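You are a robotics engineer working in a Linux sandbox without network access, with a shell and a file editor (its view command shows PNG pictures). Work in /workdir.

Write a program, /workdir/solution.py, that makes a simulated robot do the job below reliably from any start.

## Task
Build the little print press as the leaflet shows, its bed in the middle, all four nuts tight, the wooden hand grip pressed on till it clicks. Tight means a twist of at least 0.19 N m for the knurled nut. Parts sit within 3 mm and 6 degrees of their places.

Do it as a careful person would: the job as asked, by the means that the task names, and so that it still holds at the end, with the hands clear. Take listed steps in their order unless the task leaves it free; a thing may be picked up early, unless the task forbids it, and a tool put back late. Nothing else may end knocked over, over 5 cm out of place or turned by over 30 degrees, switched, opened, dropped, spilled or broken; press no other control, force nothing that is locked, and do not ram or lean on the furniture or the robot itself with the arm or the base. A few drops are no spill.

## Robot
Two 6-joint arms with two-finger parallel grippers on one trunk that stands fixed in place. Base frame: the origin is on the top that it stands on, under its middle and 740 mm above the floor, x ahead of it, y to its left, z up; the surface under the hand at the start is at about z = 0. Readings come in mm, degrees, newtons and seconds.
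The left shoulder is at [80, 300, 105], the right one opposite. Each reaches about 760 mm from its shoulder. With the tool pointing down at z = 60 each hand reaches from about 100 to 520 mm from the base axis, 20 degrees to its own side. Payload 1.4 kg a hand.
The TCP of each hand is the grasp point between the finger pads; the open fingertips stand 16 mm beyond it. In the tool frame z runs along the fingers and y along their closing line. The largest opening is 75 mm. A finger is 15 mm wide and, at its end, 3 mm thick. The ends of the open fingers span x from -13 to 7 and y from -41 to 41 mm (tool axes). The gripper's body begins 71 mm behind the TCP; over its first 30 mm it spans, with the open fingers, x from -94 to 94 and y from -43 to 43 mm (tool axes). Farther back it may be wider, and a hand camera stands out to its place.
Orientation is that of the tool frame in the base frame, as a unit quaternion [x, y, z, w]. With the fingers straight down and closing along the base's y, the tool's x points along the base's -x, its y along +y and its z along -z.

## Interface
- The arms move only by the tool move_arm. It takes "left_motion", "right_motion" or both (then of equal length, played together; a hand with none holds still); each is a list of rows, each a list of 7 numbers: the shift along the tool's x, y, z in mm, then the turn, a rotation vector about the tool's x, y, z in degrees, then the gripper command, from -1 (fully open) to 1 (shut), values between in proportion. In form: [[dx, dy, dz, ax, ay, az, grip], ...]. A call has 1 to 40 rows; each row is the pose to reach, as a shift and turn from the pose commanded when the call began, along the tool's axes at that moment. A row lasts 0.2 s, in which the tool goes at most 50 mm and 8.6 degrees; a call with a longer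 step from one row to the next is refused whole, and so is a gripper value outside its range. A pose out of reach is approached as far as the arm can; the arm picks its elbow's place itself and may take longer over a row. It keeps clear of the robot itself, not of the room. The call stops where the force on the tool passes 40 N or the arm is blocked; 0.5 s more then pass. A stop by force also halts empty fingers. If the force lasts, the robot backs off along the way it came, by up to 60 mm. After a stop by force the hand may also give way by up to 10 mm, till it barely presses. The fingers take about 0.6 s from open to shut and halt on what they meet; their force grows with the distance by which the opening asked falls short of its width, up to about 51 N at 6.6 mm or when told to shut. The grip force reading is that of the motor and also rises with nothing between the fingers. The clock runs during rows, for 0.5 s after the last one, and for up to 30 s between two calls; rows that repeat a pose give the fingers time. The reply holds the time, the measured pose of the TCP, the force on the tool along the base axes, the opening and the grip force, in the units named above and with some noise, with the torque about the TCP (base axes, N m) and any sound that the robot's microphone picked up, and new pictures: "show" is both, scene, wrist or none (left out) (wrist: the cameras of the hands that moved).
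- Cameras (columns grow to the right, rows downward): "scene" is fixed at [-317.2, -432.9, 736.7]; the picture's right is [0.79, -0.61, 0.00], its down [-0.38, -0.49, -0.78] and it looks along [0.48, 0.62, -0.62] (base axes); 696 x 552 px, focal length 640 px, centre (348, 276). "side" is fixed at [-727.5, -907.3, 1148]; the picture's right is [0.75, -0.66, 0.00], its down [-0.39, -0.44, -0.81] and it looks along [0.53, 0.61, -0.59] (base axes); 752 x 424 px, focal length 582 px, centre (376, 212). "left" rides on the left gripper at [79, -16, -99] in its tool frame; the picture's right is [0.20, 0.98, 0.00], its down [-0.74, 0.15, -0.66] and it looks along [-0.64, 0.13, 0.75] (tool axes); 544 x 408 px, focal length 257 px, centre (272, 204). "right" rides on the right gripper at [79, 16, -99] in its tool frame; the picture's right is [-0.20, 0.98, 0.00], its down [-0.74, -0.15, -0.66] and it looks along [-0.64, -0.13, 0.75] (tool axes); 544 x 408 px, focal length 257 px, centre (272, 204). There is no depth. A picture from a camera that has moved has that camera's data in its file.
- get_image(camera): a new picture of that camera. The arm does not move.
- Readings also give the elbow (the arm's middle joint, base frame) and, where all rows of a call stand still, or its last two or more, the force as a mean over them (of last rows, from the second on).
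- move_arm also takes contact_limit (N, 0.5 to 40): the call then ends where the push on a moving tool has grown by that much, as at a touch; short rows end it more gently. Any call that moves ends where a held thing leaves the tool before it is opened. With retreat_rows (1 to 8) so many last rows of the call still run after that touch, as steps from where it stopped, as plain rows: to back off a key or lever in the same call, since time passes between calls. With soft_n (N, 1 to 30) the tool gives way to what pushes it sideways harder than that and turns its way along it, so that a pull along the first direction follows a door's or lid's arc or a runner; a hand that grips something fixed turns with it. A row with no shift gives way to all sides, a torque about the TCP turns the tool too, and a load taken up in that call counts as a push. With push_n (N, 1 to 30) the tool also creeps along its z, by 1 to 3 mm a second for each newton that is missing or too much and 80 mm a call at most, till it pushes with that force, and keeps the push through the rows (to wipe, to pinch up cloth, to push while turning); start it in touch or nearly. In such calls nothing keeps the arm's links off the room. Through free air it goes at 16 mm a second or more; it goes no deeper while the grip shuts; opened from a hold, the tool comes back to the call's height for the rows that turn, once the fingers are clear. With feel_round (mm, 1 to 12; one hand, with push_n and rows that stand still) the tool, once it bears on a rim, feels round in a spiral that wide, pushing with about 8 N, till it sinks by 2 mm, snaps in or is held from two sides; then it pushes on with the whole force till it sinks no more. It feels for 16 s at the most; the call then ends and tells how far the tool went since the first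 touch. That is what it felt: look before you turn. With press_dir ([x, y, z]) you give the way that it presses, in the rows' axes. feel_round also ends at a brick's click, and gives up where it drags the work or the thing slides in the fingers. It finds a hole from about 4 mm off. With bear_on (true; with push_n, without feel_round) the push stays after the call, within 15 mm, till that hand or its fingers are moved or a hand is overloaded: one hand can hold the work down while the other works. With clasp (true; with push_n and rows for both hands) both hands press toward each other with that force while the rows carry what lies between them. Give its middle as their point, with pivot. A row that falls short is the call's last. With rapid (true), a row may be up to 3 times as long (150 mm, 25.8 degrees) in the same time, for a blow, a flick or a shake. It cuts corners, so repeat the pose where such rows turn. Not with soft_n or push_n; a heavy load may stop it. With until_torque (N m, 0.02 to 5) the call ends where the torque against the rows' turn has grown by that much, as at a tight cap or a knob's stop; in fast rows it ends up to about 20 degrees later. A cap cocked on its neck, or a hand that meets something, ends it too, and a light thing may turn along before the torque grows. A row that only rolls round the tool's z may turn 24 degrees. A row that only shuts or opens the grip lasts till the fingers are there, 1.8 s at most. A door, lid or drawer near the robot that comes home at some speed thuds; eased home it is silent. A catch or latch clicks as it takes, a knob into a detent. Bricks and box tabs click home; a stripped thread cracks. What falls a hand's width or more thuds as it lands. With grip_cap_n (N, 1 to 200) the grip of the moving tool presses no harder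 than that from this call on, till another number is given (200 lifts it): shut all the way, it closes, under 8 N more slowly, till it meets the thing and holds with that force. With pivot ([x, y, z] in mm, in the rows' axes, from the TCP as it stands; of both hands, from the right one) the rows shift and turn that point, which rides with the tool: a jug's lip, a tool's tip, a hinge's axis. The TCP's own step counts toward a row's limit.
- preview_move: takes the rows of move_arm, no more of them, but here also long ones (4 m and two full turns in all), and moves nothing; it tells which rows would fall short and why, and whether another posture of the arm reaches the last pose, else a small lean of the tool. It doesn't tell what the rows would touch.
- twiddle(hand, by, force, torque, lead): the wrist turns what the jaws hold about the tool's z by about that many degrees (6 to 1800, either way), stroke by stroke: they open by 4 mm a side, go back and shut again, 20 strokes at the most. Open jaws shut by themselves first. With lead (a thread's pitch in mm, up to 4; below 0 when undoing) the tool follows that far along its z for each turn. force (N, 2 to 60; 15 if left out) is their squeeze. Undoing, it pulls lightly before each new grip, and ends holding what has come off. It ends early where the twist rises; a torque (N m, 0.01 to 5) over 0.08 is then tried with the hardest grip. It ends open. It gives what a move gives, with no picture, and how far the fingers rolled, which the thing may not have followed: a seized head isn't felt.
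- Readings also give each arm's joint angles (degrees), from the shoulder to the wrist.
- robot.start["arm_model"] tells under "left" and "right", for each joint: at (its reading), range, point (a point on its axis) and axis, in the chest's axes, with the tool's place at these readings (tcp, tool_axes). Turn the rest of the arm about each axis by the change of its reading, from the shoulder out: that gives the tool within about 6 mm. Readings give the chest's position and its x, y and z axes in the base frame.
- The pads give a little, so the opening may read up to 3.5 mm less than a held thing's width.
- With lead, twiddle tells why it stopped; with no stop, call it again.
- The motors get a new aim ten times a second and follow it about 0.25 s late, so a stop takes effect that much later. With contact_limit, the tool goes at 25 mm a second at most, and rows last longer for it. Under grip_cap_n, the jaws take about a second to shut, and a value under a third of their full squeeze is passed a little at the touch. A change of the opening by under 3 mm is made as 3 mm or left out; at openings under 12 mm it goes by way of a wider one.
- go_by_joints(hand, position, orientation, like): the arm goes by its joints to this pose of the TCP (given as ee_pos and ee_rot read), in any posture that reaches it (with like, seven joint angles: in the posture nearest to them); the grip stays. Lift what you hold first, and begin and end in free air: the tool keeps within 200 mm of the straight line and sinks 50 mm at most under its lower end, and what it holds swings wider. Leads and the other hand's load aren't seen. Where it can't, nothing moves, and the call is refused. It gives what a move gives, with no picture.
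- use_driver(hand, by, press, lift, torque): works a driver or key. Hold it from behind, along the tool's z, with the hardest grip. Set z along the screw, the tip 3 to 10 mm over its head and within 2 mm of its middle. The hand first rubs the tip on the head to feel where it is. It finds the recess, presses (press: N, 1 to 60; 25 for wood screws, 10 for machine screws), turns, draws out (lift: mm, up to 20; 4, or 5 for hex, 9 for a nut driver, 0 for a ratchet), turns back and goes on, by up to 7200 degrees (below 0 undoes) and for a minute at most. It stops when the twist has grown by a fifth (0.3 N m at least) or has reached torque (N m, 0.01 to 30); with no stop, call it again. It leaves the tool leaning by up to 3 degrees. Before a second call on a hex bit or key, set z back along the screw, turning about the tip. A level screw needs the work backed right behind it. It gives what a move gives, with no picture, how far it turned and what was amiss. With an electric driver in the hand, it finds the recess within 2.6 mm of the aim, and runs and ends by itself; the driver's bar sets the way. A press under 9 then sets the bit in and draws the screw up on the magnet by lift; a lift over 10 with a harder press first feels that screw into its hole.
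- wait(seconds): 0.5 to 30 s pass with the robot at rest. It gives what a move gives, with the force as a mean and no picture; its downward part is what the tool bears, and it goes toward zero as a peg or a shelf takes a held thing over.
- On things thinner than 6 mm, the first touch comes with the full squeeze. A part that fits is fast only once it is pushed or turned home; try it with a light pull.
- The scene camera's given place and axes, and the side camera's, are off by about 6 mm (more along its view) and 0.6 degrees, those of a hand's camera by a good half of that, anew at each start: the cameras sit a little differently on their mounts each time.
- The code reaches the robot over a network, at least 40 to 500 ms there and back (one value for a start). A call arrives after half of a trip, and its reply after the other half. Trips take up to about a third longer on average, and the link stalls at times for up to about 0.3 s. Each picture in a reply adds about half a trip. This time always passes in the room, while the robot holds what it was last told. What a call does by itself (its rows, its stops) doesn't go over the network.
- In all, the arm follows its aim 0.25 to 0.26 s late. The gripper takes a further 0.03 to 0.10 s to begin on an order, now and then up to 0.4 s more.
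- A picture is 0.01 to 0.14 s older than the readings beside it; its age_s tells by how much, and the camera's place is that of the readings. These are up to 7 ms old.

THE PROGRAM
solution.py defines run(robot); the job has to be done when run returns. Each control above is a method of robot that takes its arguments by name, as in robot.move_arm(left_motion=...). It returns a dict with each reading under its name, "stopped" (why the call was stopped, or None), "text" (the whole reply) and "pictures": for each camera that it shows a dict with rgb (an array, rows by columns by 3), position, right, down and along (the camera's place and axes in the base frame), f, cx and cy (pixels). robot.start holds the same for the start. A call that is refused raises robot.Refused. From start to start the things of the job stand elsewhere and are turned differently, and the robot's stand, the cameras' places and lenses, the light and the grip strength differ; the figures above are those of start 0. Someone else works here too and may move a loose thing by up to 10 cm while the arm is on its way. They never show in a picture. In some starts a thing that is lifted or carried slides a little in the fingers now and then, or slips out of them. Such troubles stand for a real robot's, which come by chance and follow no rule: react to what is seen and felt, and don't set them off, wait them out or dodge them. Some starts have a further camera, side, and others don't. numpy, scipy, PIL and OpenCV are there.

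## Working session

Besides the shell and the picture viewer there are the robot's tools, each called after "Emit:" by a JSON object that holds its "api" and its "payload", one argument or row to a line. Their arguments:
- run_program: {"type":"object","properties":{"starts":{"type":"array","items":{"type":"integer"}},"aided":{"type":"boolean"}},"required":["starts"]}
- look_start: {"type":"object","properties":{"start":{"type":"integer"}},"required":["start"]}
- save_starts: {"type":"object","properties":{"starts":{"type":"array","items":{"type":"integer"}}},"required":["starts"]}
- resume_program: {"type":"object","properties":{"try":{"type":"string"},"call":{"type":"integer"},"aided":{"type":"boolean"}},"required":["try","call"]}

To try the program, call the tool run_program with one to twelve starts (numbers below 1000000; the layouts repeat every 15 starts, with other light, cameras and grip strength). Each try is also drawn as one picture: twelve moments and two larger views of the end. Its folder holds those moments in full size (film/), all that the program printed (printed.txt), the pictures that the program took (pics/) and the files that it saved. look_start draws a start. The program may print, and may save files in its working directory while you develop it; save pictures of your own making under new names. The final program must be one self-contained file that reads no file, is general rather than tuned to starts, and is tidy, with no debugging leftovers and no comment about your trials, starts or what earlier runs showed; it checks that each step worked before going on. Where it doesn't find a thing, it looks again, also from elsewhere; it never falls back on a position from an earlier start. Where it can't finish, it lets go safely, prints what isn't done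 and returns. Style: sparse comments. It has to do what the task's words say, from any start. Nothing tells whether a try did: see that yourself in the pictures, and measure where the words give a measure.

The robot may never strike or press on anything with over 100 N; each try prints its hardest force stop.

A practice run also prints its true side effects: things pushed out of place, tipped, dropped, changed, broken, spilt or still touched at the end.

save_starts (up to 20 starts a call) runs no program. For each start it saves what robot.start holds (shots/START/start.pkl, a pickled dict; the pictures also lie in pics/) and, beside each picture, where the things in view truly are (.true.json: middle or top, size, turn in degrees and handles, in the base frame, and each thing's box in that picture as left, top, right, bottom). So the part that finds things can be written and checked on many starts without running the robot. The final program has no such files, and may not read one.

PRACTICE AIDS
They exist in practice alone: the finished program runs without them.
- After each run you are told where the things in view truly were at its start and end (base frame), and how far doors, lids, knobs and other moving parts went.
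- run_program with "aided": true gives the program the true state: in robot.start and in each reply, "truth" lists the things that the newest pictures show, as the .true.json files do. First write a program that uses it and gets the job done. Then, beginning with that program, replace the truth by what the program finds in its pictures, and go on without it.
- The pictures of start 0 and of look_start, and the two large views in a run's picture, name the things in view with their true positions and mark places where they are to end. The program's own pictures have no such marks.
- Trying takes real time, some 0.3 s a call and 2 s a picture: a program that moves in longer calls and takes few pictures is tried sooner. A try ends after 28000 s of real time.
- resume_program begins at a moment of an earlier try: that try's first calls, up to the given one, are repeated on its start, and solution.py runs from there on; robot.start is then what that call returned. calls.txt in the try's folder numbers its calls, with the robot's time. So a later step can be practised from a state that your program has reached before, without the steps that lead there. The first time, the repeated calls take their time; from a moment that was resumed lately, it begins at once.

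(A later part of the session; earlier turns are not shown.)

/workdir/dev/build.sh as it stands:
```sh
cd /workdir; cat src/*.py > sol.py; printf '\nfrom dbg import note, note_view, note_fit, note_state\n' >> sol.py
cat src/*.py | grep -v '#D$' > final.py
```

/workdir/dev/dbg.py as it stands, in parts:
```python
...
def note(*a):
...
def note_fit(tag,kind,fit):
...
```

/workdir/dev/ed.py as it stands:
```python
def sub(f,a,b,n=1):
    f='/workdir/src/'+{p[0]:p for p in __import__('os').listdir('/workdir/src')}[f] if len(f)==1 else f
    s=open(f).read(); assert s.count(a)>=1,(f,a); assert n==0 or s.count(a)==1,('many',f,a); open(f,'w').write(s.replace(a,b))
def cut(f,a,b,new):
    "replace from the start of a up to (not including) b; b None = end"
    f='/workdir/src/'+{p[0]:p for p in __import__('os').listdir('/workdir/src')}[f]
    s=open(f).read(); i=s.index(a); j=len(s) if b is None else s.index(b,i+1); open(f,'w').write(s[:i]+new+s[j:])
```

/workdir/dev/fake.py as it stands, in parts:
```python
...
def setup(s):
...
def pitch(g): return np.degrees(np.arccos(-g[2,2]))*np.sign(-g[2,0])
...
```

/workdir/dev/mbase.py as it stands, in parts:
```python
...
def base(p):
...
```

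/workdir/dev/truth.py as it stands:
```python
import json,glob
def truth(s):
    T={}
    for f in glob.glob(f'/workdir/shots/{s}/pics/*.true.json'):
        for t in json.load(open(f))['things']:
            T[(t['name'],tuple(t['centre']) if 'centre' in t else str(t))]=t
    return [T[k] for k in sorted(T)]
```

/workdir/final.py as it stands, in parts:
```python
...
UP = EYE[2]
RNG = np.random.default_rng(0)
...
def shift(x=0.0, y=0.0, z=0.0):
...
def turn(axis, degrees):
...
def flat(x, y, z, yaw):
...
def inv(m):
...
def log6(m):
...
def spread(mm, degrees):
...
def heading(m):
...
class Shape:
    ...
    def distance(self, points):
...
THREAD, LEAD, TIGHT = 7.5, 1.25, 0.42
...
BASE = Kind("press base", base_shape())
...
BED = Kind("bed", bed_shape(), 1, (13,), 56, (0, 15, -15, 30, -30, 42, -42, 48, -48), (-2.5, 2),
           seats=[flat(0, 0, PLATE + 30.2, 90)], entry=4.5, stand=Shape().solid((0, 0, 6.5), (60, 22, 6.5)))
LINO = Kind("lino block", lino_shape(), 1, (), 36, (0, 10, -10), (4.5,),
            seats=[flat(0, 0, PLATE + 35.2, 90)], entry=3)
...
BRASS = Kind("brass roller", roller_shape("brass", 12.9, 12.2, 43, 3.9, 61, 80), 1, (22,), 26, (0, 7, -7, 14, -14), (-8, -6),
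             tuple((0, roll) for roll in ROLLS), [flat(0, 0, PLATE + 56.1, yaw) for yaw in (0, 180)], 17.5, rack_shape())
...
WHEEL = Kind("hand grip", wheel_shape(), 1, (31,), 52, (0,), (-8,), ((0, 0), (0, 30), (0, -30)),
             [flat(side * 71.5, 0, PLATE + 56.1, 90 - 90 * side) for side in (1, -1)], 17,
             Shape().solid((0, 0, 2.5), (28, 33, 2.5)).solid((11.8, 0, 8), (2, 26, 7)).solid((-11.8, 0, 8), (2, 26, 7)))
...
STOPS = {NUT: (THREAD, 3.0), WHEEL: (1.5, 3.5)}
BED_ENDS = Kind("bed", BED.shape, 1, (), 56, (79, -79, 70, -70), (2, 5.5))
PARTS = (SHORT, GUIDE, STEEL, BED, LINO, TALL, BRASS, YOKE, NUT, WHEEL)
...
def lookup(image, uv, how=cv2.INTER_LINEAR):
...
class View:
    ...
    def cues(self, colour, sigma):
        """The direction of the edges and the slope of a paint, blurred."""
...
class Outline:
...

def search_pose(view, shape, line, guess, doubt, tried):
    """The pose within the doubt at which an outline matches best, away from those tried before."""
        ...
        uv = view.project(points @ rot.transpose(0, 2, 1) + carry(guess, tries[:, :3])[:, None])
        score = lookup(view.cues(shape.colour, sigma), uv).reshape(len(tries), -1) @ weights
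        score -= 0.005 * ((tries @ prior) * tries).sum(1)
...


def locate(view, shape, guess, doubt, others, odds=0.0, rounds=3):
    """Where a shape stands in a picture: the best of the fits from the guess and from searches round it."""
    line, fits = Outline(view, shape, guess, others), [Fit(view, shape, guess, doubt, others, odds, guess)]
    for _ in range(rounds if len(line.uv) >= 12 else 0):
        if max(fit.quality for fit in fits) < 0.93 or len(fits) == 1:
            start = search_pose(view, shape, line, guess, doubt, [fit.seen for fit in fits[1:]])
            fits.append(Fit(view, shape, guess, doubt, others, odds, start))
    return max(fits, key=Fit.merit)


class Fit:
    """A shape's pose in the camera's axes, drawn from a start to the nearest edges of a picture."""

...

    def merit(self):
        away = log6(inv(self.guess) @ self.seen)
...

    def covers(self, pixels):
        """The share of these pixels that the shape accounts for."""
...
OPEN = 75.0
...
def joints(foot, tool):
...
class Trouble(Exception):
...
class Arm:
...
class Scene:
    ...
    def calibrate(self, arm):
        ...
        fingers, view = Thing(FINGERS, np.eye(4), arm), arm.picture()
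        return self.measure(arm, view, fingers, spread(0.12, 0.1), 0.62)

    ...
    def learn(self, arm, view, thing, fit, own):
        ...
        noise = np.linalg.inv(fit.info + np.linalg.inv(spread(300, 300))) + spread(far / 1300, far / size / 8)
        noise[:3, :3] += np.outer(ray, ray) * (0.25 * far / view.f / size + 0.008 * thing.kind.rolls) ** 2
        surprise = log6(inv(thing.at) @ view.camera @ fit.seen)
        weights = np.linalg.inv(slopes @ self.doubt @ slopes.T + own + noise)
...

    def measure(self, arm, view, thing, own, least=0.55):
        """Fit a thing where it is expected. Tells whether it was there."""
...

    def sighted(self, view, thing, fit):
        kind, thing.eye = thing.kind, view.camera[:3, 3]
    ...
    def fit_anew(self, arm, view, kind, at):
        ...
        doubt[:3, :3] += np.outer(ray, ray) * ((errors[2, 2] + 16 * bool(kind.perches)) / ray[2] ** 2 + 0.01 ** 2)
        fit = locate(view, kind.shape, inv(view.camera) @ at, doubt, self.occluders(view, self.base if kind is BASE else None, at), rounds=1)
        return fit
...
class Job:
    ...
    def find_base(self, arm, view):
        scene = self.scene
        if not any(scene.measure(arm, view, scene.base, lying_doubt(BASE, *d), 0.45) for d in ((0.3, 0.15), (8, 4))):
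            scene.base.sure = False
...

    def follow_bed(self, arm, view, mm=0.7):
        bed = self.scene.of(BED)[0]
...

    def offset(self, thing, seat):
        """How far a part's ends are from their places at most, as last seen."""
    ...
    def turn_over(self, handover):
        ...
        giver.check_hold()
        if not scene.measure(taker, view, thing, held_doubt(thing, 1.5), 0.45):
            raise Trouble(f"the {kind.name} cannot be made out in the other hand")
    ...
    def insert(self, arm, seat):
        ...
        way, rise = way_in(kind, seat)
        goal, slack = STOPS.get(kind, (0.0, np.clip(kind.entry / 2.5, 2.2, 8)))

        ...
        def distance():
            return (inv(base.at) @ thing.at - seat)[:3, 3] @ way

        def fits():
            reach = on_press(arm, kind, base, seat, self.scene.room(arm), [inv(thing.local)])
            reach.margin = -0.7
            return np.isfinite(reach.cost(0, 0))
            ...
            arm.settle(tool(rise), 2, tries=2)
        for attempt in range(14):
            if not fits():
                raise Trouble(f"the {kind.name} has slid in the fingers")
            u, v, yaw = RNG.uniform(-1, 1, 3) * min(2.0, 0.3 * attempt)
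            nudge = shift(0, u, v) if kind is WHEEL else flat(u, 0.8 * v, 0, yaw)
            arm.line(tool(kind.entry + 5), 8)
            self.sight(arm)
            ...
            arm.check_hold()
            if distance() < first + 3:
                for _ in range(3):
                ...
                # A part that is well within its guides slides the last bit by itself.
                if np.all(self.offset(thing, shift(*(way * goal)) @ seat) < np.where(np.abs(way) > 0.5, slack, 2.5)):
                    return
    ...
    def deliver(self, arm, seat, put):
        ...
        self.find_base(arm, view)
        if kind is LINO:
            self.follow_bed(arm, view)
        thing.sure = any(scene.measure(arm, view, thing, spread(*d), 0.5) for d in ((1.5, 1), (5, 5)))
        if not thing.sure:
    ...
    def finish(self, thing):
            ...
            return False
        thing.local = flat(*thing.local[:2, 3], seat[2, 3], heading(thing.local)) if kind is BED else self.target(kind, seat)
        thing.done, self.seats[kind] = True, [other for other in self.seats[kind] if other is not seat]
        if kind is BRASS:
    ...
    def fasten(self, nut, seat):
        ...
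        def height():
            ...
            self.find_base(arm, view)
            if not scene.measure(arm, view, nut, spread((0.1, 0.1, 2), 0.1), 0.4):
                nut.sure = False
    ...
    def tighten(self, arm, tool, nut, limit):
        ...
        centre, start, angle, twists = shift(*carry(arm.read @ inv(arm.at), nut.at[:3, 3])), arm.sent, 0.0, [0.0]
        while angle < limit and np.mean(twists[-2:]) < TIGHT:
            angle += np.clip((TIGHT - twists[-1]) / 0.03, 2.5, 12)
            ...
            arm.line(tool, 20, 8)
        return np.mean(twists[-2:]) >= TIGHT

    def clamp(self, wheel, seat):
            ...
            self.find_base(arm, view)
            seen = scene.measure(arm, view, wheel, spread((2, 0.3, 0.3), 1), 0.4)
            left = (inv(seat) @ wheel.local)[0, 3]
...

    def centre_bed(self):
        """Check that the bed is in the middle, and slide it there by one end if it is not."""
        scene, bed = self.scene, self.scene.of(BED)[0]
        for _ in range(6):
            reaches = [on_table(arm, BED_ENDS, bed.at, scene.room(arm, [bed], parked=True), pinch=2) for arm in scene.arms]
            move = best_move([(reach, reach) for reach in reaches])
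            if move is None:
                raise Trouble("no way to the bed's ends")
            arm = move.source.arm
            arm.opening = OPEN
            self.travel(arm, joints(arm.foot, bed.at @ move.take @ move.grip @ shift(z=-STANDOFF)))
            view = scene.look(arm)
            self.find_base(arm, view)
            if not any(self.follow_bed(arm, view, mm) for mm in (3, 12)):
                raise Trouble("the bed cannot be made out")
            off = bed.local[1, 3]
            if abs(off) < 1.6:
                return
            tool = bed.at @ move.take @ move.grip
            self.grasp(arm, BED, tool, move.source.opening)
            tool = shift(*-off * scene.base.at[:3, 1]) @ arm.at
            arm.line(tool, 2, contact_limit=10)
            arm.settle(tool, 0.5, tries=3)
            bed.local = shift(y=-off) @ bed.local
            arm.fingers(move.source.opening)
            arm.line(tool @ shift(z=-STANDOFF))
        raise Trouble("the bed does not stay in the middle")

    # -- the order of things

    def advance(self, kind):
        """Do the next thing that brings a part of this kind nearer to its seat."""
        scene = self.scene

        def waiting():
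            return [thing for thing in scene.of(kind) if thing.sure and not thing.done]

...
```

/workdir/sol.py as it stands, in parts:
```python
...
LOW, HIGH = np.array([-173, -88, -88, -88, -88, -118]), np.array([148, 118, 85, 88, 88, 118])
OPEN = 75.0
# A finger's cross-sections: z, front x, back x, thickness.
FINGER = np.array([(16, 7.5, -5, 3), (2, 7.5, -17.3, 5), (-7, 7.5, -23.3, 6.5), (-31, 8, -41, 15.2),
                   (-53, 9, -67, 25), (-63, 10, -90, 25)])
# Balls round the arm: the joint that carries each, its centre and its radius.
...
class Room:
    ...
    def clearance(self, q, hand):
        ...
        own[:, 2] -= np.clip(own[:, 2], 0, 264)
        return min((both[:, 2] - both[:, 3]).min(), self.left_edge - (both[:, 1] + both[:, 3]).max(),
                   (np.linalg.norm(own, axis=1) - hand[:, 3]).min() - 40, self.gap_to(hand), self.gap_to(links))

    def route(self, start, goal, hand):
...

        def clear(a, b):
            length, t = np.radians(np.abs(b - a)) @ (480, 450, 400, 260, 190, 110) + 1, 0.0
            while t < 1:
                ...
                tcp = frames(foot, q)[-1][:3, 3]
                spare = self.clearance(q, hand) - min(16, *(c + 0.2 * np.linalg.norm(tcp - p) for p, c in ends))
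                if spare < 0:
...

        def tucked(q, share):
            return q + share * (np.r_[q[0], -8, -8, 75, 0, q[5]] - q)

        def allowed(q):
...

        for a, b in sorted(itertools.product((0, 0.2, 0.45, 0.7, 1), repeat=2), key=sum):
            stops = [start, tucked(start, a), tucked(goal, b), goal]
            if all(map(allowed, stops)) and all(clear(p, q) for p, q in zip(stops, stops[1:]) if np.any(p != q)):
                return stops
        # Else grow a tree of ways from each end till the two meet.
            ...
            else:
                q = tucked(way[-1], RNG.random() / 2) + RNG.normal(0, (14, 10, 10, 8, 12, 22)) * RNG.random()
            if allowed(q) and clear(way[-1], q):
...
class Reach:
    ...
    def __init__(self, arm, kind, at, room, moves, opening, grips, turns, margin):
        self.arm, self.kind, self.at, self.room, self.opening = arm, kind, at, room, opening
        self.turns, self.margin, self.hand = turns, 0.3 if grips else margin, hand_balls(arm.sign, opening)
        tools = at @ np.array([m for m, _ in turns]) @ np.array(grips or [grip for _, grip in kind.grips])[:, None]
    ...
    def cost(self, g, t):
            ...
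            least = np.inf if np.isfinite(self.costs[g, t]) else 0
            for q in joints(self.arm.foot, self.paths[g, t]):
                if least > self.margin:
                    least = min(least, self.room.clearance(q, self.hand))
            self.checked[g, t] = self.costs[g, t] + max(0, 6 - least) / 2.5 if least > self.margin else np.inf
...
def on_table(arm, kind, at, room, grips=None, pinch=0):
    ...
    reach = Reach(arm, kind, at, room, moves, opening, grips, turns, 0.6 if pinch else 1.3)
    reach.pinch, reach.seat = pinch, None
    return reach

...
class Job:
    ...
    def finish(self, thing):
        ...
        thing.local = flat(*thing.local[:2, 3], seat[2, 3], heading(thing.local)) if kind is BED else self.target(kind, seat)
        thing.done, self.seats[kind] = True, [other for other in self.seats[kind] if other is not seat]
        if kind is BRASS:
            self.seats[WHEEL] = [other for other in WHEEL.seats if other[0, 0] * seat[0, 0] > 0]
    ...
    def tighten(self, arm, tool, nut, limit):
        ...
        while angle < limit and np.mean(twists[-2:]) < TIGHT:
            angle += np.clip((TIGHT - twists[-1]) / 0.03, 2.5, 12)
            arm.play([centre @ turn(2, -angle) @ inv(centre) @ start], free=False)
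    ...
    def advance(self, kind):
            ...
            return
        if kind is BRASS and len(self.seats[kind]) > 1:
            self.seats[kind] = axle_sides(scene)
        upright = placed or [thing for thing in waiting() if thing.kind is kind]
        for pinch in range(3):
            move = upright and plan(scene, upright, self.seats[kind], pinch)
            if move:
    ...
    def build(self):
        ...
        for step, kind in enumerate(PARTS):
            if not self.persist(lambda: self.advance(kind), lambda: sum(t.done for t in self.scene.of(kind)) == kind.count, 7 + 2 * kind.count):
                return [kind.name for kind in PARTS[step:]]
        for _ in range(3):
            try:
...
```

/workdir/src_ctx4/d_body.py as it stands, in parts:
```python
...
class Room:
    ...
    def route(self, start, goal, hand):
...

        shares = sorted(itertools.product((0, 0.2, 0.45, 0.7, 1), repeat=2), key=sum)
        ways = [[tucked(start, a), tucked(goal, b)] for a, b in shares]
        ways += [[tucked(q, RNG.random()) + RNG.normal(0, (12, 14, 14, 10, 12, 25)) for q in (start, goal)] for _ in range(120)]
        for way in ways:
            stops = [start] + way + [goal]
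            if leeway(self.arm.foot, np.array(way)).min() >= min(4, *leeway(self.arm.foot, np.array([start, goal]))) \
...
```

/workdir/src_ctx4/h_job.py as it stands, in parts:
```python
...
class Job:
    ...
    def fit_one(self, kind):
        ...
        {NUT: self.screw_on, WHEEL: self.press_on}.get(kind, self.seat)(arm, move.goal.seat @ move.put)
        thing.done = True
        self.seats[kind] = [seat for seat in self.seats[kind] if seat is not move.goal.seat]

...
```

View /workdir/v/a.png

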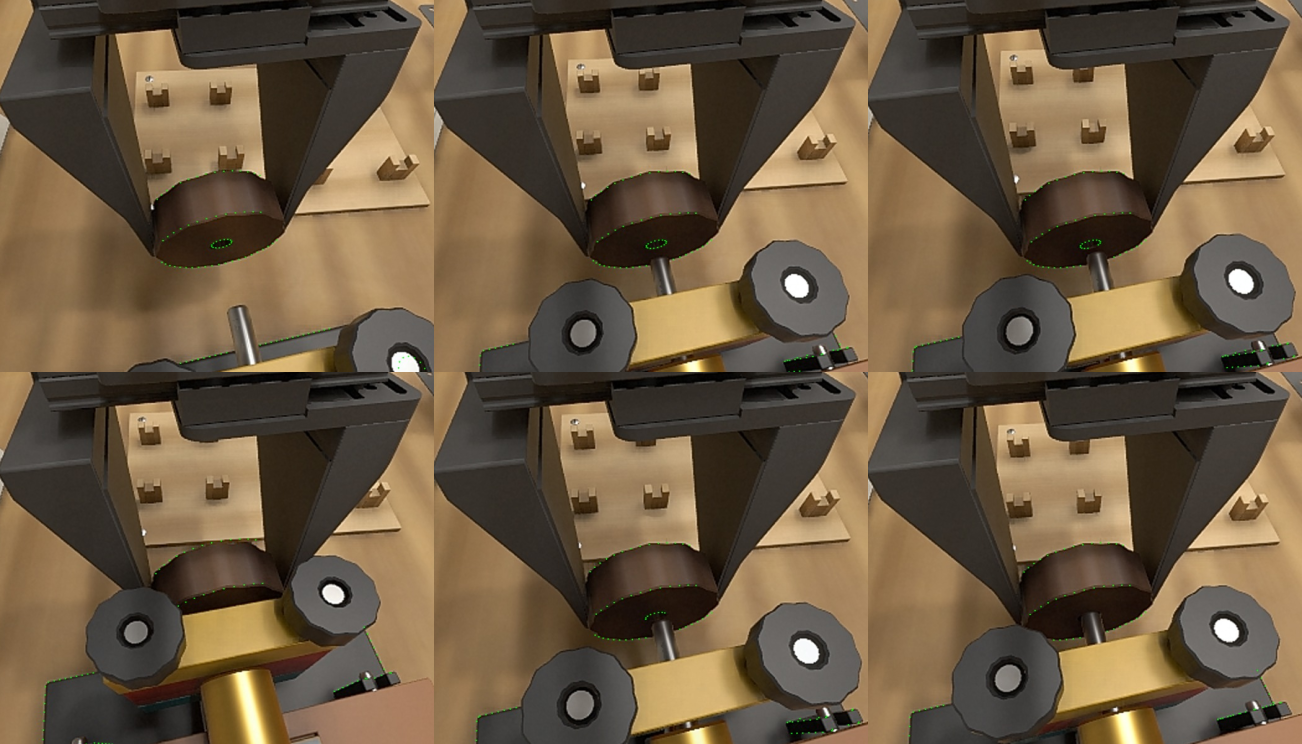

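```bash
cd /workdir && python - <<'E'
import sys; sys.path.insert(0,'dev')
from ed import *
# --- vision
sub('c','''def search_pose(view, shape, line, guess, doubt, tried):''','''def search_pose(view, colour, line, guess, doubt, tried):''')
sub('c','lookup(view.cues(shape.colour, sigma), uv)','lookup(view.cues(colour, sigma), uv)')
cut('c','def locate(','class Fit:','''def locate(view, shape, guess, doubt, others, odds=0.0, rounds=3):
    """Fits from the guess and from searches round it, first with the paint's help and then by the edges alone."""
    line, fits = Outline(view, shape, guess, others), [Fit(view, shape, guess, doubt, others, odds, guess)]
    for i in range(rounds if len(line.uv) >= 12 else 0):
        if i == 0 or max(fit.quality for fit in fits) < 0.9:
            start = search_pose(view, None if i else shape.colour, line, guess, doubt, [fit.seen for fit in fits[2:]])
            fits.append(Fit(view, shape, guess, doubt, others, odds, start))
    return fits


''')
cut('c','    def merit(self):','    def covers(','''    def strain(self):
        away = log6(inv(self.guess) @ self.seen)
        return away @ self.prior @ away

    def merit(self, paint=0.3):
        return self.quality + paint * self.colour - 0.006 * self.strain() - self.odds

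''')
# --- scene
sub('f','''fit = locate(view, kind.shape, inv(view.camera) @ at, doubt, self.occluders(view, self.base if kind is BASE else None, at), rounds=1)''',
'''others = self.occluders(view, self.base if kind is BASE else None, at)
        fit = max(locate(view, kind.shape, inv(view.camera) @ at, doubt, others, rounds=1), key=Fit.merit)''')
cut('f','    def measure(self','    def sighted(','''    def measure(self, arm, view, thing, *doubts, least=0.55):
        """Fit a thing where it is expected, within ever wider doubts. Tells whether it was there."""
        kind, loose = thing.kind, thing.parent is None and thing is not self.base
        places, fits = [(thing.at, 0.0)], []
        if loose:
            places = self.places(kind, thing.at, thing.at[:3, 3] + UP if thing.eye is None else thing.eye)
            if kind in (BRASS, WHEEL):
                places += [(at @ turn(2, 180), odds + 0.03) for at, odds in places[:1]]
        for tier, own in enumerate(doubts):
            for at, odds in places:
                slopes = self.slopes(arm, view, thing, at)
                doubt = slopes @ self.doubt @ slopes.T + own + spread(0.4, 0.4)
                found = locate(view, kind.shape, inv(view.camera) @ at, doubt, self.occluders(view, thing, at), odds + 0.06 * tier)
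                fits += [(fit, own) for fit in found]
            fit, own = max(fits, key=lambda option: option[0].merit(0.3 if loose else 0.05))
            if fit.quality > 0.78 and fit.strain() < 25:
                break
        note_fit("measure", kind, fit)  #D
        if fit.quality < least or (loose and fit.colour < 0.15):
            return False
        if thing is self.base:
            self.doubt[-6:, -6:] += own
            own = np.zeros((6, 6))
        before, thing.local = thing.local, view.camera @ fit.guess if loose else thing.local
        if not self.learn(arm, view, thing, fit, own):
            thing.local = before
            return False
        if thing.parent is None:
            self.sighted(view, thing, fit)
        return True

''')
sub('f','spread(0.12, 0.1), 0.62)','spread(0.12, 0.1), least=0.62)')
sub('f','''        noise[:3, :3] += np.outer(ray, ray) * (0.25 * far / view.f / size + 0.008 * thing.kind.rolls) ** 2
''','''        scale = 0.25 * far / view.f / size + 0.008 * thing.kind.rolls + fit.shape.rough / size / max(fit.share, 0.25) / 2
        noise[:3, :3] += np.outer(ray, ray) * scale ** 2
''')
# --- job
sub('h','''if not any(scene.measure(arm, view, scene.base, lying_doubt(BASE, *d), 0.45) for d in ((0.3, 0.15), (8, 4))):''',
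'''if not scene.measure(arm, view, scene.base, lying_doubt(BASE, 0.3, 0.15), lying_doubt(BASE, 8, 4), least=0.45):''')
cut('h','    def follow_bed(','    def offset(','''    def follow(self, arm, view, kind, *slides):
        """Measure the bed or the brass roller, which have play on the press."""
        thing = self.scene.of(kind)[0]
        found = self.scene.measure(arm, view, thing, *(spread((mm, 0.5, 0.3), (0.2, 0.2, 0.4)) for mm in slides), least=0.6)
        thing.local = flat(*thing.local[:2, 3], thing.seat[2, 3], heading(thing.local))
        return found

    def sight(self, arm, base=True):
        """Measure the held thing, and the base with it."""
        scene, thing = self.scene, arm.load
        view = scene.look(arm)
        arm.check_hold()
        if base:
            self.find_base(arm, view)
            if thing.kind in BEARERS:
                self.follow(arm, view, BEARERS[thing.kind], 0.7)
        if not scene.measure(arm, view, thing, *(held_doubt(thing, mm) for mm in (1, 4, 12)), least=0.5):
            thing.sure = False
            raise Trouble(f"the {thing.kind.name} cannot be made out in the hand")

    def target(self, kind, seat):
        """A seat as it truly is: it goes with the part that bears it."""
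        if kind not in BEARERS:
            return seat
        bearer = self.scene.of(BEARERS[kind])[0]
        return bearer.local @ inv(bearer.seat) @ seat

''')
sub('b','BED_ENDS =','BEARERS = {LINO: BED, WHEEL: BRASS}\nBED_ENDS =')
sub('h','held_doubt(thing, 1.5), 0.45)','held_doubt(thing, 1.5), least=0.45)')
sub('h','np.clip(kind.entry / 2.5, 2.2, 8)','np.clip(kind.entry / 2.5, 2.5, 8)')
sub('h','''            return (inv(base.at) @ thing.at - seat)[:3, 3] @ way''','''            return (inv(base.at) @ thing.at - self.target(kind, seat))[:3, 3] @ way''')
sub('h','reach.margin = -0.7','reach.margin = -2')
sub('h','''        for attempt in range(14):
            if not fits():
                raise Trouble(f"the {kind.name} has slid in the fingers")
            u, v, yaw = RNG.uniform(-1, 1, 3) * min(2.0, 0.3 * attempt)
            nudge = shift(0, u, v) if kind is WHEEL else flat(u, 0.8 * v, 0, yaw)
''','''        # One camera judges least well along its line of sight: later tries go mostly that way.
        for attempt, u in enumerate((0, 0, 1, -1, 2, -2, 0, 1.4, -1.4, 3, -3, 0.7, -0.7)):
            if not fits():
                raise Trouble(f"the {kind.name} has slid in the fingers")
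            v, yaw = RNG.uniform(-1, 1, 2) * min(1.5, 0.2 * attempt)
            nudge = shift(0, v, u) if kind is WHEEL else flat(u, v, 0, yaw)
''')
sub('h','if distance() < first + 3:','if distance() < max(first + 3, 2.6):')
sub('h','''                if np.all(self.offset(thing, shift(*(way * goal)) @ seat) < np.where(np.abs(way) > 0.5, slack, 2.5)):''',
'''                limits = np.where(np.abs(way) > 0.5, slack, 2.5 if kind.entry < 10 or kind.rolls and kind is not WHEEL else 6)
                if np.all(self.offset(thing, shift(*(way * goal)) @ seat) < limits):''')
sub('h','''        if kind is LINO:
            self.follow_bed(arm, view)
        thing.sure = any(scene.measure(arm, view, thing, spread(*d), 0.5) for d in ((1.5, 1), (5, 5)))''','''        if kind in BEARERS:
            self.follow(arm, view, BEARERS[kind], 0.7)
        thing.sure = scene.measure(arm, view, thing, spread(1.5, 1), spread(5, 5), least=0.5)''')
sub('h','''        thing.local = flat(*thing.local[:2, 3], seat[2, 3], heading(thing.local)) if kind is BED else self.target(kind, seat)
''','''        thing.local = flat(*thing.local[:2, 3], seat[2, 3], heading(thing.local)) if kind in (BED, BRASS) else self.target(kind, seat)
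''')
sub('h','spread((0.1, 0.1, 2), 0.1), 0.4)','spread((0.1, 0.1, 2), 0.1), least=0.4)')
sub('h','spread((2, 0.3, 0.3), 1), 0.4)','spread((2, 0.3, 0.3), 1), least=0.4)')
sub('h','''        while angle < limit and np.mean(twists[-2:]) < TIGHT:''','''
        def tight():
            return sum(twists[-2:]) / 2 >= TIGHT or sum(twists[-6:]) / 6 >= 0.8 * TIGHT

        while angle < limit and not tight():''')
sub('h','return np.mean(twists[-2:]) >= TIGHT','return tight()')
cut('h','    def centre_bed(','    # -- the order','''    def centre_bed(self):
        """Check that the bed is in the middle, and slide it there by one end if it is not."""
        scene, bed = self.scene, self.scene.of(BED)[0]

        def astray():
            view = scene.look(arm)
            self.find_base(arm, view)
            if not self.follow(arm, view, BED, 2.5, 12):
                raise Trouble("the bed cannot be made out")
            scene.of(LINO)[0].local = self.target(LINO, LINO.seats[0])
            note("BED", bed.local[1, 3], arm.force)  #D
            return bed.local[1, 3]

        for _ in range(5):
            reaches = [on_table(arm, BED_ENDS, bed.at, scene.room(arm, [bed], parked=True), pinch=2) for arm in scene.arms]
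            move = best_move([(reach, reach) for reach in reaches])
            if move is None:
                raise Trouble("no way to the bed's ends")
            arm = move.source.arm
            arm.opening = OPEN
            self.travel(arm, joints(arm.foot, bed.at @ move.take @ move.grip @ shift(z=-STANDOFF)))
            off = astray()
            if abs(off) < 1.7:
                return
            self.grasp(arm, BED, bed.at @ move.take @ move.grip, move.source.opening)
            try:
                for _ in range(6):
                    if abs(off) > 0.7:
                        arm.play([shift(*-off * scene.base.at[:3, 1]) @ arm.sent], 2, free=False, contact_limit=8)
                        off = astray()
            finally:
                arm.fingers(move.source.opening)
                arm.line(arm.at @ shift(z=-STANDOFF))
        raise Trouble("the bed does not stay in the middle")

''')
E
sh dev/build.sh; python dev/lint.py final.py | grep undef; grep -n "follow_bed\|\.follow(" src/*.py; grep -n "measure(" dev/bed.py
```

```text
src/h_job.py:27:            arrived = arm.follow(stops)
src/h_job.py:43:            arm.follow([arm.q, park_joints(arm)])
src/h_job.py:89:                self.follow(arm, view, BEARERS[thing.kind], 0.7)
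src/h_job.py:309:            self.follow(arm, view, BEARERS[kind], 0.7)
src/h_job.py:436:            if not self.follow(arm, view, BED, 2.5, 12):
```

```bash
cd /workdir && python - <<'E'
import sys; sys.path.insert(0,'dev')
from ed import *
sub('h','''        thing.done, self.seats[kind] = True, [other for other in self.seats[kind] if other is not seat]
''','''        thing.done = True
''')
sub('h','''        upright = placed or [thing for thing in waiting() if thing.kind is kind]
''','''        seats = [seat for seat in self.seats[kind] if not any(thing.done and thing.seat is seat for thing in scene.of(kind))]
        upright = placed or [thing for thing in waiting() if thing.kind is kind]
''')
sub('h','plan(scene, upright, self.seats[kind], pinch)','plan(scene, upright, seats, pinch)')
sub('h','''        if kind is BRASS and len(self.seats[kind]) > 1:
''','''        if kind is BRASS and len(self.seats[kind]) > 1 and not placed:
''')
sub('h','''            if not self.persist(lambda: self.advance(kind), lambda: sum(t.done for t in self.scene.of(kind)) == kind.count, 7 + 2 * kind.count):
                return [kind.name for kind in PARTS[step:]]
''','''            # The nuts are gone over a second time, since one may ease as its neighbour is tightened.
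            for _ in range(2 if kind is NUT else 1):
                for thing in self.scene.of(kind):
                    thing.done = False
                if not self.persist(lambda: self.advance(kind), lambda: sum(t.done for t in self.scene.of(kind)) == kind.count, 7 + 2 * kind.count):
                    return [kind.name for kind in PARTS[step:]]
''')
sub('h','np.clip((TIGHT - twists[-1]) / 0.03, 2.5, 12)','np.clip((TIGHT - twists[-1]) / 0.03, 2.5, 6 + len(twists))')
E
sh dev/build.sh; OMP_NUM_THREADS=1 python dev/fake.py 1; python - <<'E'
import sys; sys.path[:0]=['/workdir','/workdir/dev']
from truth import truth
for t in truth(1): print(t['name'],t['centre'],t['yaw'])
E
```

```text
1 77s shorR 2.0/15 | shorR 2.0/15 | whitR 1.6/15 | whitR 2.1/15 | steeR 2.0/15 | bedR 4.3/40 | linoL 4.9/30 | tallL 1.6/15 | pinch1 | tallL>T 4.9/8!r0!r1 | tallR 0.1/15 | sides2 | brasR 0.3/8 | yokeR 1.7/15 | yokeL>T 0.5/8 | yokeR 1.7/15 | nutR 0.0/8 | nutR 0.0/8 | nutR 0.0/8 | nutR 1.2/8 | handR 3.1/-10
brass drive roller [235.0, -275.0, 22.0] 90.0
knurled nut [36.0, -423.0, 8.0] -10.0
knurled nut [367.0, -532.0, 8.0] -56.0
knurled nut [433.0, -429.0, 8.0] -107.0
lino block [342.0, 134.0, 4.0] 63.0
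plain steel roller [175.0, -265.0, 22.0] 90.0
press base [199.0, -79.0, 55.0] -83.0
press bed [315.0, 268.0, 17.0] -3.0
short bearing block [280.0, 62.0, 11.0] -63.0
short bearing block [357.0, -84.0, 11.0] 68.0
tall bearing block [-32.0, 271.0, 19.0] -145.0
tall bearing block [390.0, 223.0, 19.0] -30.0
white guide roller [274.0, -252.0, 11.0] -171.0
white guide roller [315.0, -249.0, 11.0] 167.0
yoke [161.0, 64.0, 10.0] -41.0
yoke [241.0, 437.0, 10.0] -58.0
```

View /workdir/shots/1/pics/000_scene.png

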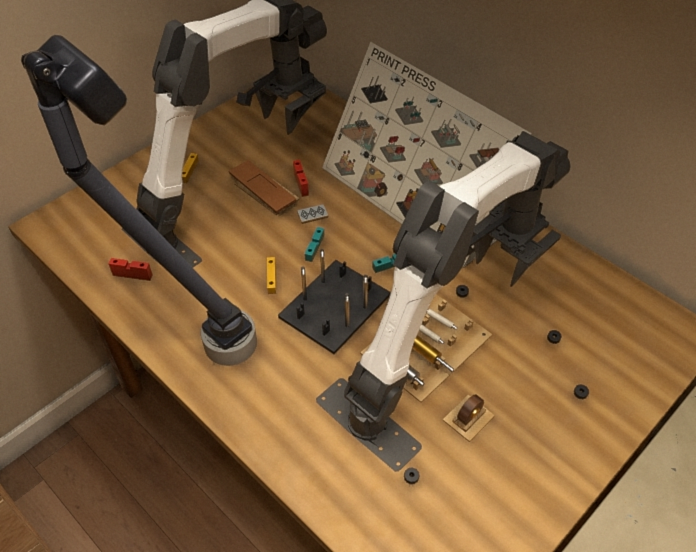

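```bash
cd /workdir && cat > /tmp/t.py <<'E'
import sys; sys.path[:0]=['/workdir','/workdir/dev']
from fake import *
job=setup(1); sc=job.scene; th=[t for t in sc.of(TALL) if t.at[0,3]<0][0]; arm=sc.arms[0]
print(th.at[:3,3],heading(th.at))
for pinch in (0,1,2):
    r=on_table(arm,TALL,th.at,sc.room(arm,[th],parked=True),pinch=pinch)
    o=sorted((TALL.grips[g][0]+r.best(g)[0],g) for g in range(len(TALL.grips)))
    for c,g in o[:7]:
        if np.isfinite(c):
            m=r.best(g)[1]; T=th.at@m@TALL.grips[g][1]; q=joints(arm.foot,T@shift(z=-70)); room=sc.room(arm)
            t0=time.time(); ok=room.route(park_joints(arm),q,arm.hand(75)) is not None
            print(pinch,round(c,1),pitch(TALL.grips[g][1]).round(),joints(arm.foot,T).round(),q.round(),'cl75 %.1f cl30 %.1f'%(room.clearance(q,arm.hand(75)),room.clearance(q,arm.hand(30))),ok,round(time.time()-t0))
E
OMP_NUM_THREADS=1 python /tmp/t.py
```

```text
[-32. 271.   0.] -55.0
1 4.9 8.0 [-169.  -26.   55.   67.  -11.   66.] [-163.  -26.   40.   83.  -11.   72.] cl75 10.0 cl30 31.1 True 2
1 5.2 8.0 [-166.  -27.   56.   67.  -11.   69.] [-160.  -27.   40.   84.  -10.   75.] cl75 8.4 cl30 30.2 False 21
1 5.3 8.0 [-169.  -26.   54.   68.  -11.   66.] [-163.  -26.   38.   85.  -11.   72.] cl75 11.0 cl30 32.7 True 6
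1 5.7 8.0 [-166.  -27.   55.   69.  -11.   69.] [-160.  -26.   39.   85.  -10.   75.] cl75 9.4 cl30 31.4 True 6
1 5.8 15.0 [-163.  -28.   56.   67.  -17.   71.] [-155.  -27.   40.   84.  -16.   80.] cl75 9.0 cl30 29.4 True 0
1 5.9 8.0 [-172.  -26.   54.   67.  -12.   63.] [-166.  -25.   38.   84.  -11.   69.] cl75 13.6 cl30 34.5 False 15
1 5.9 8.0 [-165.  -27.   53.   70.  -11.   70.] [-160.  -26.   37.   86.  -10.   75.] cl75 10.2 cl30 32.2 False 15
```

```bash
cd /workdir && cat >> /tmp/t.py <<'E'
E
cat > /tmp/t2.py <<'E'
import sys; sys.path[:0]=['/workdir','/workdir/dev']
from fake import *
job=setup(1); sc=job.scene; arm=sc.arms[0]; room=sc.room(arm)
def parts(q,hand):
    chain=frames(arm.foot,q); hand,links=placed(chain[-1],hand),link_balls(chain); both=np.vstack([hand,links])
    own=carry(inv(chain[1]),hand[:,:3]); own[:,2]-=np.clip(own[:,2],0,264)
    return np.array([(both[:,2]-both[:,3]).min(),room.left_edge-(both[:,1]+both[:,3]).max(),(np.linalg.norm(own,axis=1)-hand[:,3]).min()-40,room.gap_to(hand),room.gap_to(links)]).round(),chain[-1][:3,3].round()
g=np.array([-160.,-27,40,84,-10,75]); s=park_joints(arm)
for t in np.linspace(0,1,11): print(*parts(s+t*(g-s),arm.hand(75)))
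for t in np.linspace(0,1,6): print(*parts(g+t*(np.r_[g[0],-8,-8,75,0,g[5]]-g),arm.hand(75)))
for a in range(0,-170,-20): print(a,*parts(np.r_[a,-8,-8,75,0,40],arm.hand(75)))
E
OMP_NUM_THREADS=1 python /tmp/t2.py
```

```text
[204. 165.  59.  36.  36.] [253. 327. 221.]
[189. 198.  49.  36.  36.] [245. 274. 208.]
[175. 172.  44.  36.  36.] [223. 228. 195.]
[162. 149.  42.  36.  36.] [190. 192. 182.]
[151. 130.  45.  36.  36.] [151. 167. 170.]
[140. 119.  50.  36.  36.] [109. 155. 158.]
[129. 116.  56.  36.  26.] [ 66. 155. 146.]
[116. 120.  42.  36.  22.] [ 28. 167. 135.]
[104. 133.  29.  32.  36.] [ -4. 188. 124.]
[ 91. 153.  18.  23.  36.] [-27. 217. 112.]
[ 78. 178.   9.  15.  36.] [-40. 250. 102.]
[ 78. 178.   9.  15.  36.] [-40. 250. 102.]
[114. 183.  58.  36.  36.] [-82. 228. 132.]
[144. 189. 103.  36.  36.] [-122.  207.  165.]
[175. 195. 141.  36.  36.] [-159.  188.  201.]
[209. 200. 172.  36.  36.] [-192.  169.  240.]
[245. 206. 197.  36.  36.] [-223.  152.  280.]
0 [238. 167. 133.  36.  36.] [357. 328. 268.]
-20 [238. 206. 133.  36.  36.] [349. 225. 268.]
-40 [238. 201. 133.  36.  36.] [306. 131. 268.]
-60 [238. 198. 133.  36.  36.] [233.  57. 268.]
-80 [238. 196. 133.   2.  36.] [139.  12. 268.]
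-100 [238. 196. 133. -44. -54.] [ 36.   3. 268.]
-120 [238. 198. 133. -35.  10.] [-64.  29. 268.]
-140 [238. 201. 133.  36.  36.] [-149.   87.  268.]
-160 [238. 206. 133.  36.  36.] [-210.  172.  268.]
```

```bash
cd /workdir && python - <<'E'
import sys; sys.path.insert(0,'dev')
from ed import *
sub('d','''        return min((both[:, 2] - both[:, 3]).min(), self.left_edge - (both[:, 1] + both[:, 3]).max(),
                   (np.linalg.norm(own, axis=1) - hand[:, 3]).min() - 40, self.gap_to(hand), self.gap_to(links))''',
'''        own = (np.linalg.norm(own, axis=1) - hand[:, 3]).min() - 40
        # The gap to its own upper arm is known well, so it needs less to spare.
        return min((both[:, 2] - both[:, 3]).min(), self.left_edge - (both[:, 1] + both[:, 3]).max(),
                   own + 3 * max(0, own - 3), self.gap_to(hand), self.gap_to(links))''')
sub('g','''self.turns, self.margin, self.hand = turns, 0.3 if grips else margin, hand_balls(arm.sign, opening)''',
'''self.turns, self.margin, self.hands = turns, 0.3 if grips else margin, [hand_balls(arm.sign, opening)] * len(moves)''')
sub('g','''            for q in joints(self.arm.foot, self.paths[g, t]):
                if least > self.margin:
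                    least = min(least, self.room.clearance(q, self.hand))''','''            for q, hand in zip(joints(self.arm.foot, self.paths[g, t]), self.hands):
                if least > self.margin:
                    least = min(least, self.room.clearance(q, hand))''')
sub('g','''    reach.pinch, reach.seat = pinch, None
''','''    reach.pinch, reach.seat, reach.hands[3] = pinch, None, hand_balls(arm.sign, OPEN)
''')
E
sh dev/build.sh; export OMP_NUM_THREADS=1; (python dev/fake.py 1 3 5 7 9 11 13 > /tmp/a & python dev/fake.py 0 2 4 6 8 10 12 14 > /tmp/b; wait); cat /tmp/a /tmp/b | sed 's/ | / /g'
```

```text
1 56s shorR 2.0/15 shorR 2.0/15 whitR 1.6/15 whitR 2.1/15 steeR 4.3/15 bedR 4.3/40 linoL 4.9/30 tallL 1.6/15 pinch1 tallL>T 4.0/8!r0!r1 tallR 0.1/15 sides2 brasR 0.3/8 yokeR 1.7/15 yokeL>T 0.5/8 yokeR 1.7/15 nutR 0.0/8 nutR 0.0/8 nutR 0.0/8 nutR 1.2/8 handR 3.1/-10
3 15s shorL 2.0/15 shorL 2.6/40 whitR 0.1/15 whitR 2.6/22 steeR 0.7/22 bedL 4.9/-20 linoL 2.5/15 tallL 0.1/15 tallL 0.9/30 sides1 brasR 1.1/22 yokeL 1.8/15 yokeL>T 0.8/0 yokeL 1.8/22 nutL 0.0/8 nutL 0.1/15 nutR 0.1/15 nutR 0.4/22 handR 2.3/-10
5 17s shorL 2.0/15 shorL 2.6/8 whitL 1.8/22 whitR 1.8/22 steeL 0.4/22 bedL 4.2/40 linoL 2.4/8 tallL 0.3/8 tallL 2.2/8 sides2 brasL 0.6/15 yokeL 1.7/15 yokeL 1.7/15 nutR 0.1/15 nutR 0.4/22 nutR 0.9/30 nutR>T 1.7/-10 nutL 0.0/8 handR>T 0.1/15 handR 3.4/50
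7 20s shorR 2.0/15 shorR 2.0/15 whitR 1.5/15 whitR 2.1/15 steeR 0.7/15 bedL 3.5/-20 linoR 2.5/15 tallR 0.1/15 tallL 0.8/22 sides2 brasR 0.3/8 yokeL 1.9/22 yokeL 5.1/-20 nutR 0.0/8 nutR 0.0/8 nutR 0.0/8 nutR 0.4/22 handR 5.6/-10
9 31s shorL 2.0/15 pinch1 shorL 5.7/8 whitR 0.1/15 whitR 1.5/15 steeR 0.4/22 bedL 5.8/22 linoR>T 1.3/15 linoL 2.5/15 tallL 0.1/15 tallL 0.6/15 sides2 brasR 0.4/15 yokeL 1.7/15 yokeL 1.8/15 nutR 0.1/15 nutR 0.1/15 nutR 0.6/22 nutR 0.6/22 handR>T 0.7/8 handR 3.4/50
11 22s shorL 2.0/15 shorR 2.6/40 whitL 1.5/15 whitR 3.2/22 steeL 0.4/22 bedL 4.2/40 linoL 2.5/15 tallL 0.1/15 tallL 0.3/15 sides2 brasL 0.4/15 yokeL 1.7/15 yokeL 1.7/15 nutL 0.1/8 nutR 0.1/15 nutR 0.1/15 nutL 0.4/15 handR>T 0.7/8 handR 3.4/50
13 17s shorL 2.5/15 shorL 3.1/15 whitL 0.1/15 whitL 2.4/22 steeL 0.4/22 bedL 4.3/-20 linoL 6.0/-30 tallL 1.1/15 tallL 1.5/15 sides1 brasR>T 0.4/15 brasL 0.3/8 yokeL 2.1/15 pinch1 yokeL 5.0/22 nutL 0.9/30 nutL 0.9/30 nutR>T 0.1/15 nutL 0.1/8 nutR>T 0.0/8 nutL 0.1/15 handR 3.8/-10
0 21s shorL 3.2/8 shorL>T 0.1/15 shorR 2.7/40 whitL 0.1/15 whitL 1.6/15 steeL 0.5/15 bedL 4.8/-20 linoL 3.8/0 tallL 1.5/8 tallL>T 0.0/8 tallR 1.6/40 sides1 brasL 0.3/8 yokeL 2.7/8 yokeL 6.6/8 nutL 0.0/8 nutL 0.0/8 nutR 0.9/30 nutR 1.7/40 handR 3.8/-10
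2 12s shorR 2.0/15 shorR 2.6/40 whitR 1.5/15 whitR 3.2/22 steeR 0.4/22 bedL 4.5/-20 linoR 2.8/22 tallL 0.4/15 tallL 1.2/30 sides2 brasR 0.7/22 yokeL 1.7/15 yokeL 2.3/30 nutR 0.1/15 nutR 0.1/15 nutR 0.4/22 nutR 0.9/30 handR 3.4/-10
4 19s shorL 1.9/8 shorR 3.4/30 whitR 1.8/22 whitL 4.0/8 steeL 0.4/22 bedL 4.2/40 linoL 2.4/8 tallL 0.1/15 tallL 0.1/15 sides2 brasR 1.2/30 yokeL 1.7/15 yokeL 1.7/8 nutL 0.0/8 nutR 0.4/22 nutL 0.9/-10 nutR 1.5/30 handR>T 0.0/8 handR 3.4/50
6 24s shorL 2.0/15 shorL 2.0/15 whitR 0.1/15 whitR 2.1/15 steeR 0.4/22 bedL 5.9/22 linoL 2.8/22 tallL 0.1/15 tallL>T 3.3/-20 tallL 0.1/15 sides2 brasR 0.4/15 yokeL 1.7/15 yokeL 1.7/8 nutR 0.0/8 nutR 0.0/8 nutR 0.1/15 nutR 0.1/15 handR>T 0.3/0 handR 3.4/50
8 16s shorR 2.0/15 shorL 2.0/15 whitR 0.1/15 whitR 1.8/22 steeR 0.4/22 bedL 3.9/-20 linoR 3.0/15 tallL 0.2/15 tallL 1.8/22 sides2 brasR 0.4/15 yokeL 1.7/15 yokeL 3.7/-10 nutR 0.0/8 nutR 0.1/15 nutR 0.1/15 nutR 2.4/-10 handR 6.2/-20
10 17s shorR 1.9/8 shorR 1.9/8 whitR 0.7/15 whitR 2.1/15 steeR 0.8/22 bedR 5.2/30 linoR 2.4/8 tallR 0.0/8 tallL>T 0.3/0 tallR 0.1/15 sides2 brasR 0.9/15 yokeR 1.7/15 yokeR 1.8/15 nutR 0.0/8 nutR 0.0/8 nutR 0.0/8 nutR 0.6/22 handR>T 0.1/15 handR 2.0/-10
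12 36s shorR 2.0/15 shorR 2.6/40 whitR 0.1/15 whitR 2.6/22 steeR 0.4/22 bedL 4.9/-20 linoL 5.0/15 tallL 1.5/8 tallR 3.6/40 sides1 brasR 0.7/22 yokeL 2.8/8 pinch1 yokeR 8.0/50 nutR 0.0/8 nutR 0.1/15 nutR 0.1/15 nutR 1.5/-10 handR 2.1/-10
14 23s shorR 2.0/15 shorR 2.8/15 whitR 1.5/15 whitR 2.3/15 steeR 0.4/22 bedR 4.2/40 linoR 4.0/15 tallR 0.2/15 tallL>T 1.9/8 tallR 0.9/30 sides1 brasR 2.3/8 yokeR 1.7/15 yokeR 2.5/15 nutR 0.0/8 nutR 0.0/8 nutR 0.1/15 nutR 1.6/30 handR>T 0.3/0 handL 3.4/50
```

```bash
cd /workdir && cat > /tmp/t2.py <<'E'
import sys; sys.path[:0]=['/workdir','/workdir/dev']
from fake import *
job=setup(1); sc=job.scene; arm=sc.arms[0]; room=sc.room(arm); th=[t for t in sc.of(TALL) if t.at[0,3]<0][0]
def parts(q,hand):
    chain=frames(arm.foot,q); hand,links=placed(chain[-1],hand),link_balls(chain); both=np.vstack([hand,links])
    own=carry(inv(chain[1]),hand[:,:3]); own[:,2]-=np.clip(own[:,2],0,264)
    return q.round(),np.array([(both[:,2]-both[:,3]).min(),room.left_edge-(both[:,1]+both[:,3]).max(),(np.linalg.norm(own,axis=1)-hand[:,3]).min()-40,room.gap_to(hand),room.gap_to(links)]).round(),chain[-1][:3,3].round()
m=plan(sc,[th],TALL.seats,1)
g=joints(arm.foot,th.at@m.take@m.grip@shift(z=-STANDOFF)); s=park_joints(arm)
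for t in np.linspace(0,1,16): print(*parts(s+t*(g-s),arm.hand(75)))
print(room.route(s,g,arm.hand(75)))
E
OMP_NUM_THREADS=1 python /tmp/t2.py
```

```text
[  8. -25.  12.  78.   0.   0.] [204. 165.  59.  36.  36.] [253. 327. 221.]
[ -3. -25.  14.  78.  -1.   5.] [194. 206.  52.  36.  36.] [250. 290. 212.]
[-15. -25.  16.  79.  -1.  10.] [184. 188.  47.  36.  36.] [239. 256. 203.]
[-26. -25.  18.  79.  -2.  14.] [175. 171.  44.  36.  36.] [222. 225. 194.]
[-38. -25.  19.  79.  -3.  19.] [166. 155.  42.  36.  36.] [201. 199. 186.]
[-49. -25.  21.  80.  -4.  24.] [158. 142.  42.  36.  36.] [175. 178. 177.]
[-61. -25.  23.  80.  -4.  29.] [150. 131.  43.  36.  36.] [147. 163. 169.]
[-72. -26.  25.  80.  -5.  33.] [143. 123.  46.  36.  36.] [118. 154. 161.]
[-83. -26.  27.  81.  -6.  38.] [136. 118.  49.  36.  36.] [ 88. 151. 153.]
[-95. -26.  29.  81.  -6.  43.] [128. 118.  53.  32.  20.] [ 59. 154. 145.]
[-106.  -26.   31.   82.   -7.   48.] [119. 121.  49.  26.  15.] [ 32. 162. 138.]
[-118.  -26.   32.   82.   -8.   52.] [111. 128.  40.  36.  36.] [  8. 175. 130.]
[-129.  -26.   34.   82.   -9.   57.] [102. 138.  31.  35.  36.] [-13. 192. 123.]
[-141.  -26.   36.   83.   -9.   62.] [ 94. 151.  24.  28.  36.] [-28. 212. 115.]
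[-152.  -26.   38.   83.  -10.   67.] [ 85. 167.  16.  22.  36.] [-39. 235. 108.]
[-163.  -26.   40.   83.  -11.   72.] [ 77. 184.  10.  16.  36.] [-45. 258. 101.]
[array([  8., -25.,  12.,  78.,   0.,   0.]), array([  3.58, -20.4 ,   5.53,  76.48,  -1.19,   2.38]), array([  6.15, -21.28,   9.28,  72.36,   0.78,  -1.01]), array([ -0.02, -17.3 ,   8.55,  70.84,   4.3 , -15.47]), array([ -6.85, -12.41,  -7.67,  82.79,   7.46, -21.55]), array([ -6.61, -20.09,  -4.68,  83.57,   2.05, -26.59]), array([-157.98,  -34.84,   35.8 ,   81.37,   -9.65,   63.51]), array([-149.55,  -26.95,   36.98,   80.65,   -6.59,   67.71]), array([-149.37,  -28.33,   39.05,   80.84,   -7.05,   67.8 ]), array([-163.38,  -26.15,   39.83,   83.29,  -10.74,   71.58])]
```

```bash
cd /workdir && python - <<'E'
import sys; sys.path.insert(0,'dev')
from ed import *
sub('d','''        def clear(a, b):
''','''        def clear(a, b, margin=10):
''')
sub('d','min(16, *(c + 0.2','min(margin, *(c + 0.2')
sub('d','''        def tucked(q, share):
            return q + share * (np.r_[q[0], -8, -8, 75, 0, q[5]] - q)
''','''        def tucked(q, share, tuck):
            return q + share * (np.r_[q[0], tuck, q[5]] - q)
''')
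sub('d','''        for a, b in sorted(itertools.product((0, 0.2, 0.45, 0.7, 1), repeat=2), key=sum):
            stops = [start, tucked(start, a), tucked(goal, b), goal]
            if all(map(allowed, stops)) and all(clear(p, q) for p, q in zip(stops, stops[1:]) if np.any(p != q)):
''','''        shares = sorted(itertools.product((0, 0.2, 0.45, 0.7, 1), repeat=2), key=sum)
        for margin, tuck, (a, b) in itertools.product((16, 10), TUCKS, shares):
            stops = [start, tucked(start, a, tuck), tucked(goal, b, tuck), goal]
            if all(map(allowed, stops)) and all(clear(p, q, margin) for p, q in zip(stops, stops[1:]) if np.any(p != q)):
''')
sub('d','tucked(way[-1], RNG.random() / 2)','tucked(way[-1], RNG.random() / 2, TUCKS[RNG.integers(2)])')
sub('d','''OPEN = 75.0
''','''OPEN = 75.0
# The four middle joints with the hand drawn up, and drawn in.
TUCKS = ((-8, -8, 75, 0), (-42, 26, 80, 0))
''')
E
sh dev/build.sh; OMP_NUM_THREADS=1 python /tmp/t2.py | tail -1;  OMP_NUM_THREADS=1 python dev/fake.py 1
```

```text
[array([  8., -25.,  12.,  78.,   0.,   0.]), array([  8., -25.,  12.,  78.,   0.,   0.]), array([-163.38,  -29.32,   37.07,   82.63,   -8.59,   71.58]), array([-163.38,  -26.15,   39.83,   83.29,  -10.74,   71.58])]
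1 27s shorR 2.0/15 | shorR 2.0/15 | whitR 1.6/15 | whitR 2.1/15 | steeR 4.3/15 | bedR 4.3/40 | linoL 4.9/30 | tallL 1.6/15 | pinch1 | tallL>T 4.0/8 | tallR 0.1/15 | sides2 | brasR 0.3/8 | yokeR 1.7/15 | yokeL>T 0.5/8 | yokeR 1.7/15 | nutR 0.0/8 | nutR 0.0/8 | nutR 0.0/8 | nutR 1.2/8 | handR 3.1/-10
```

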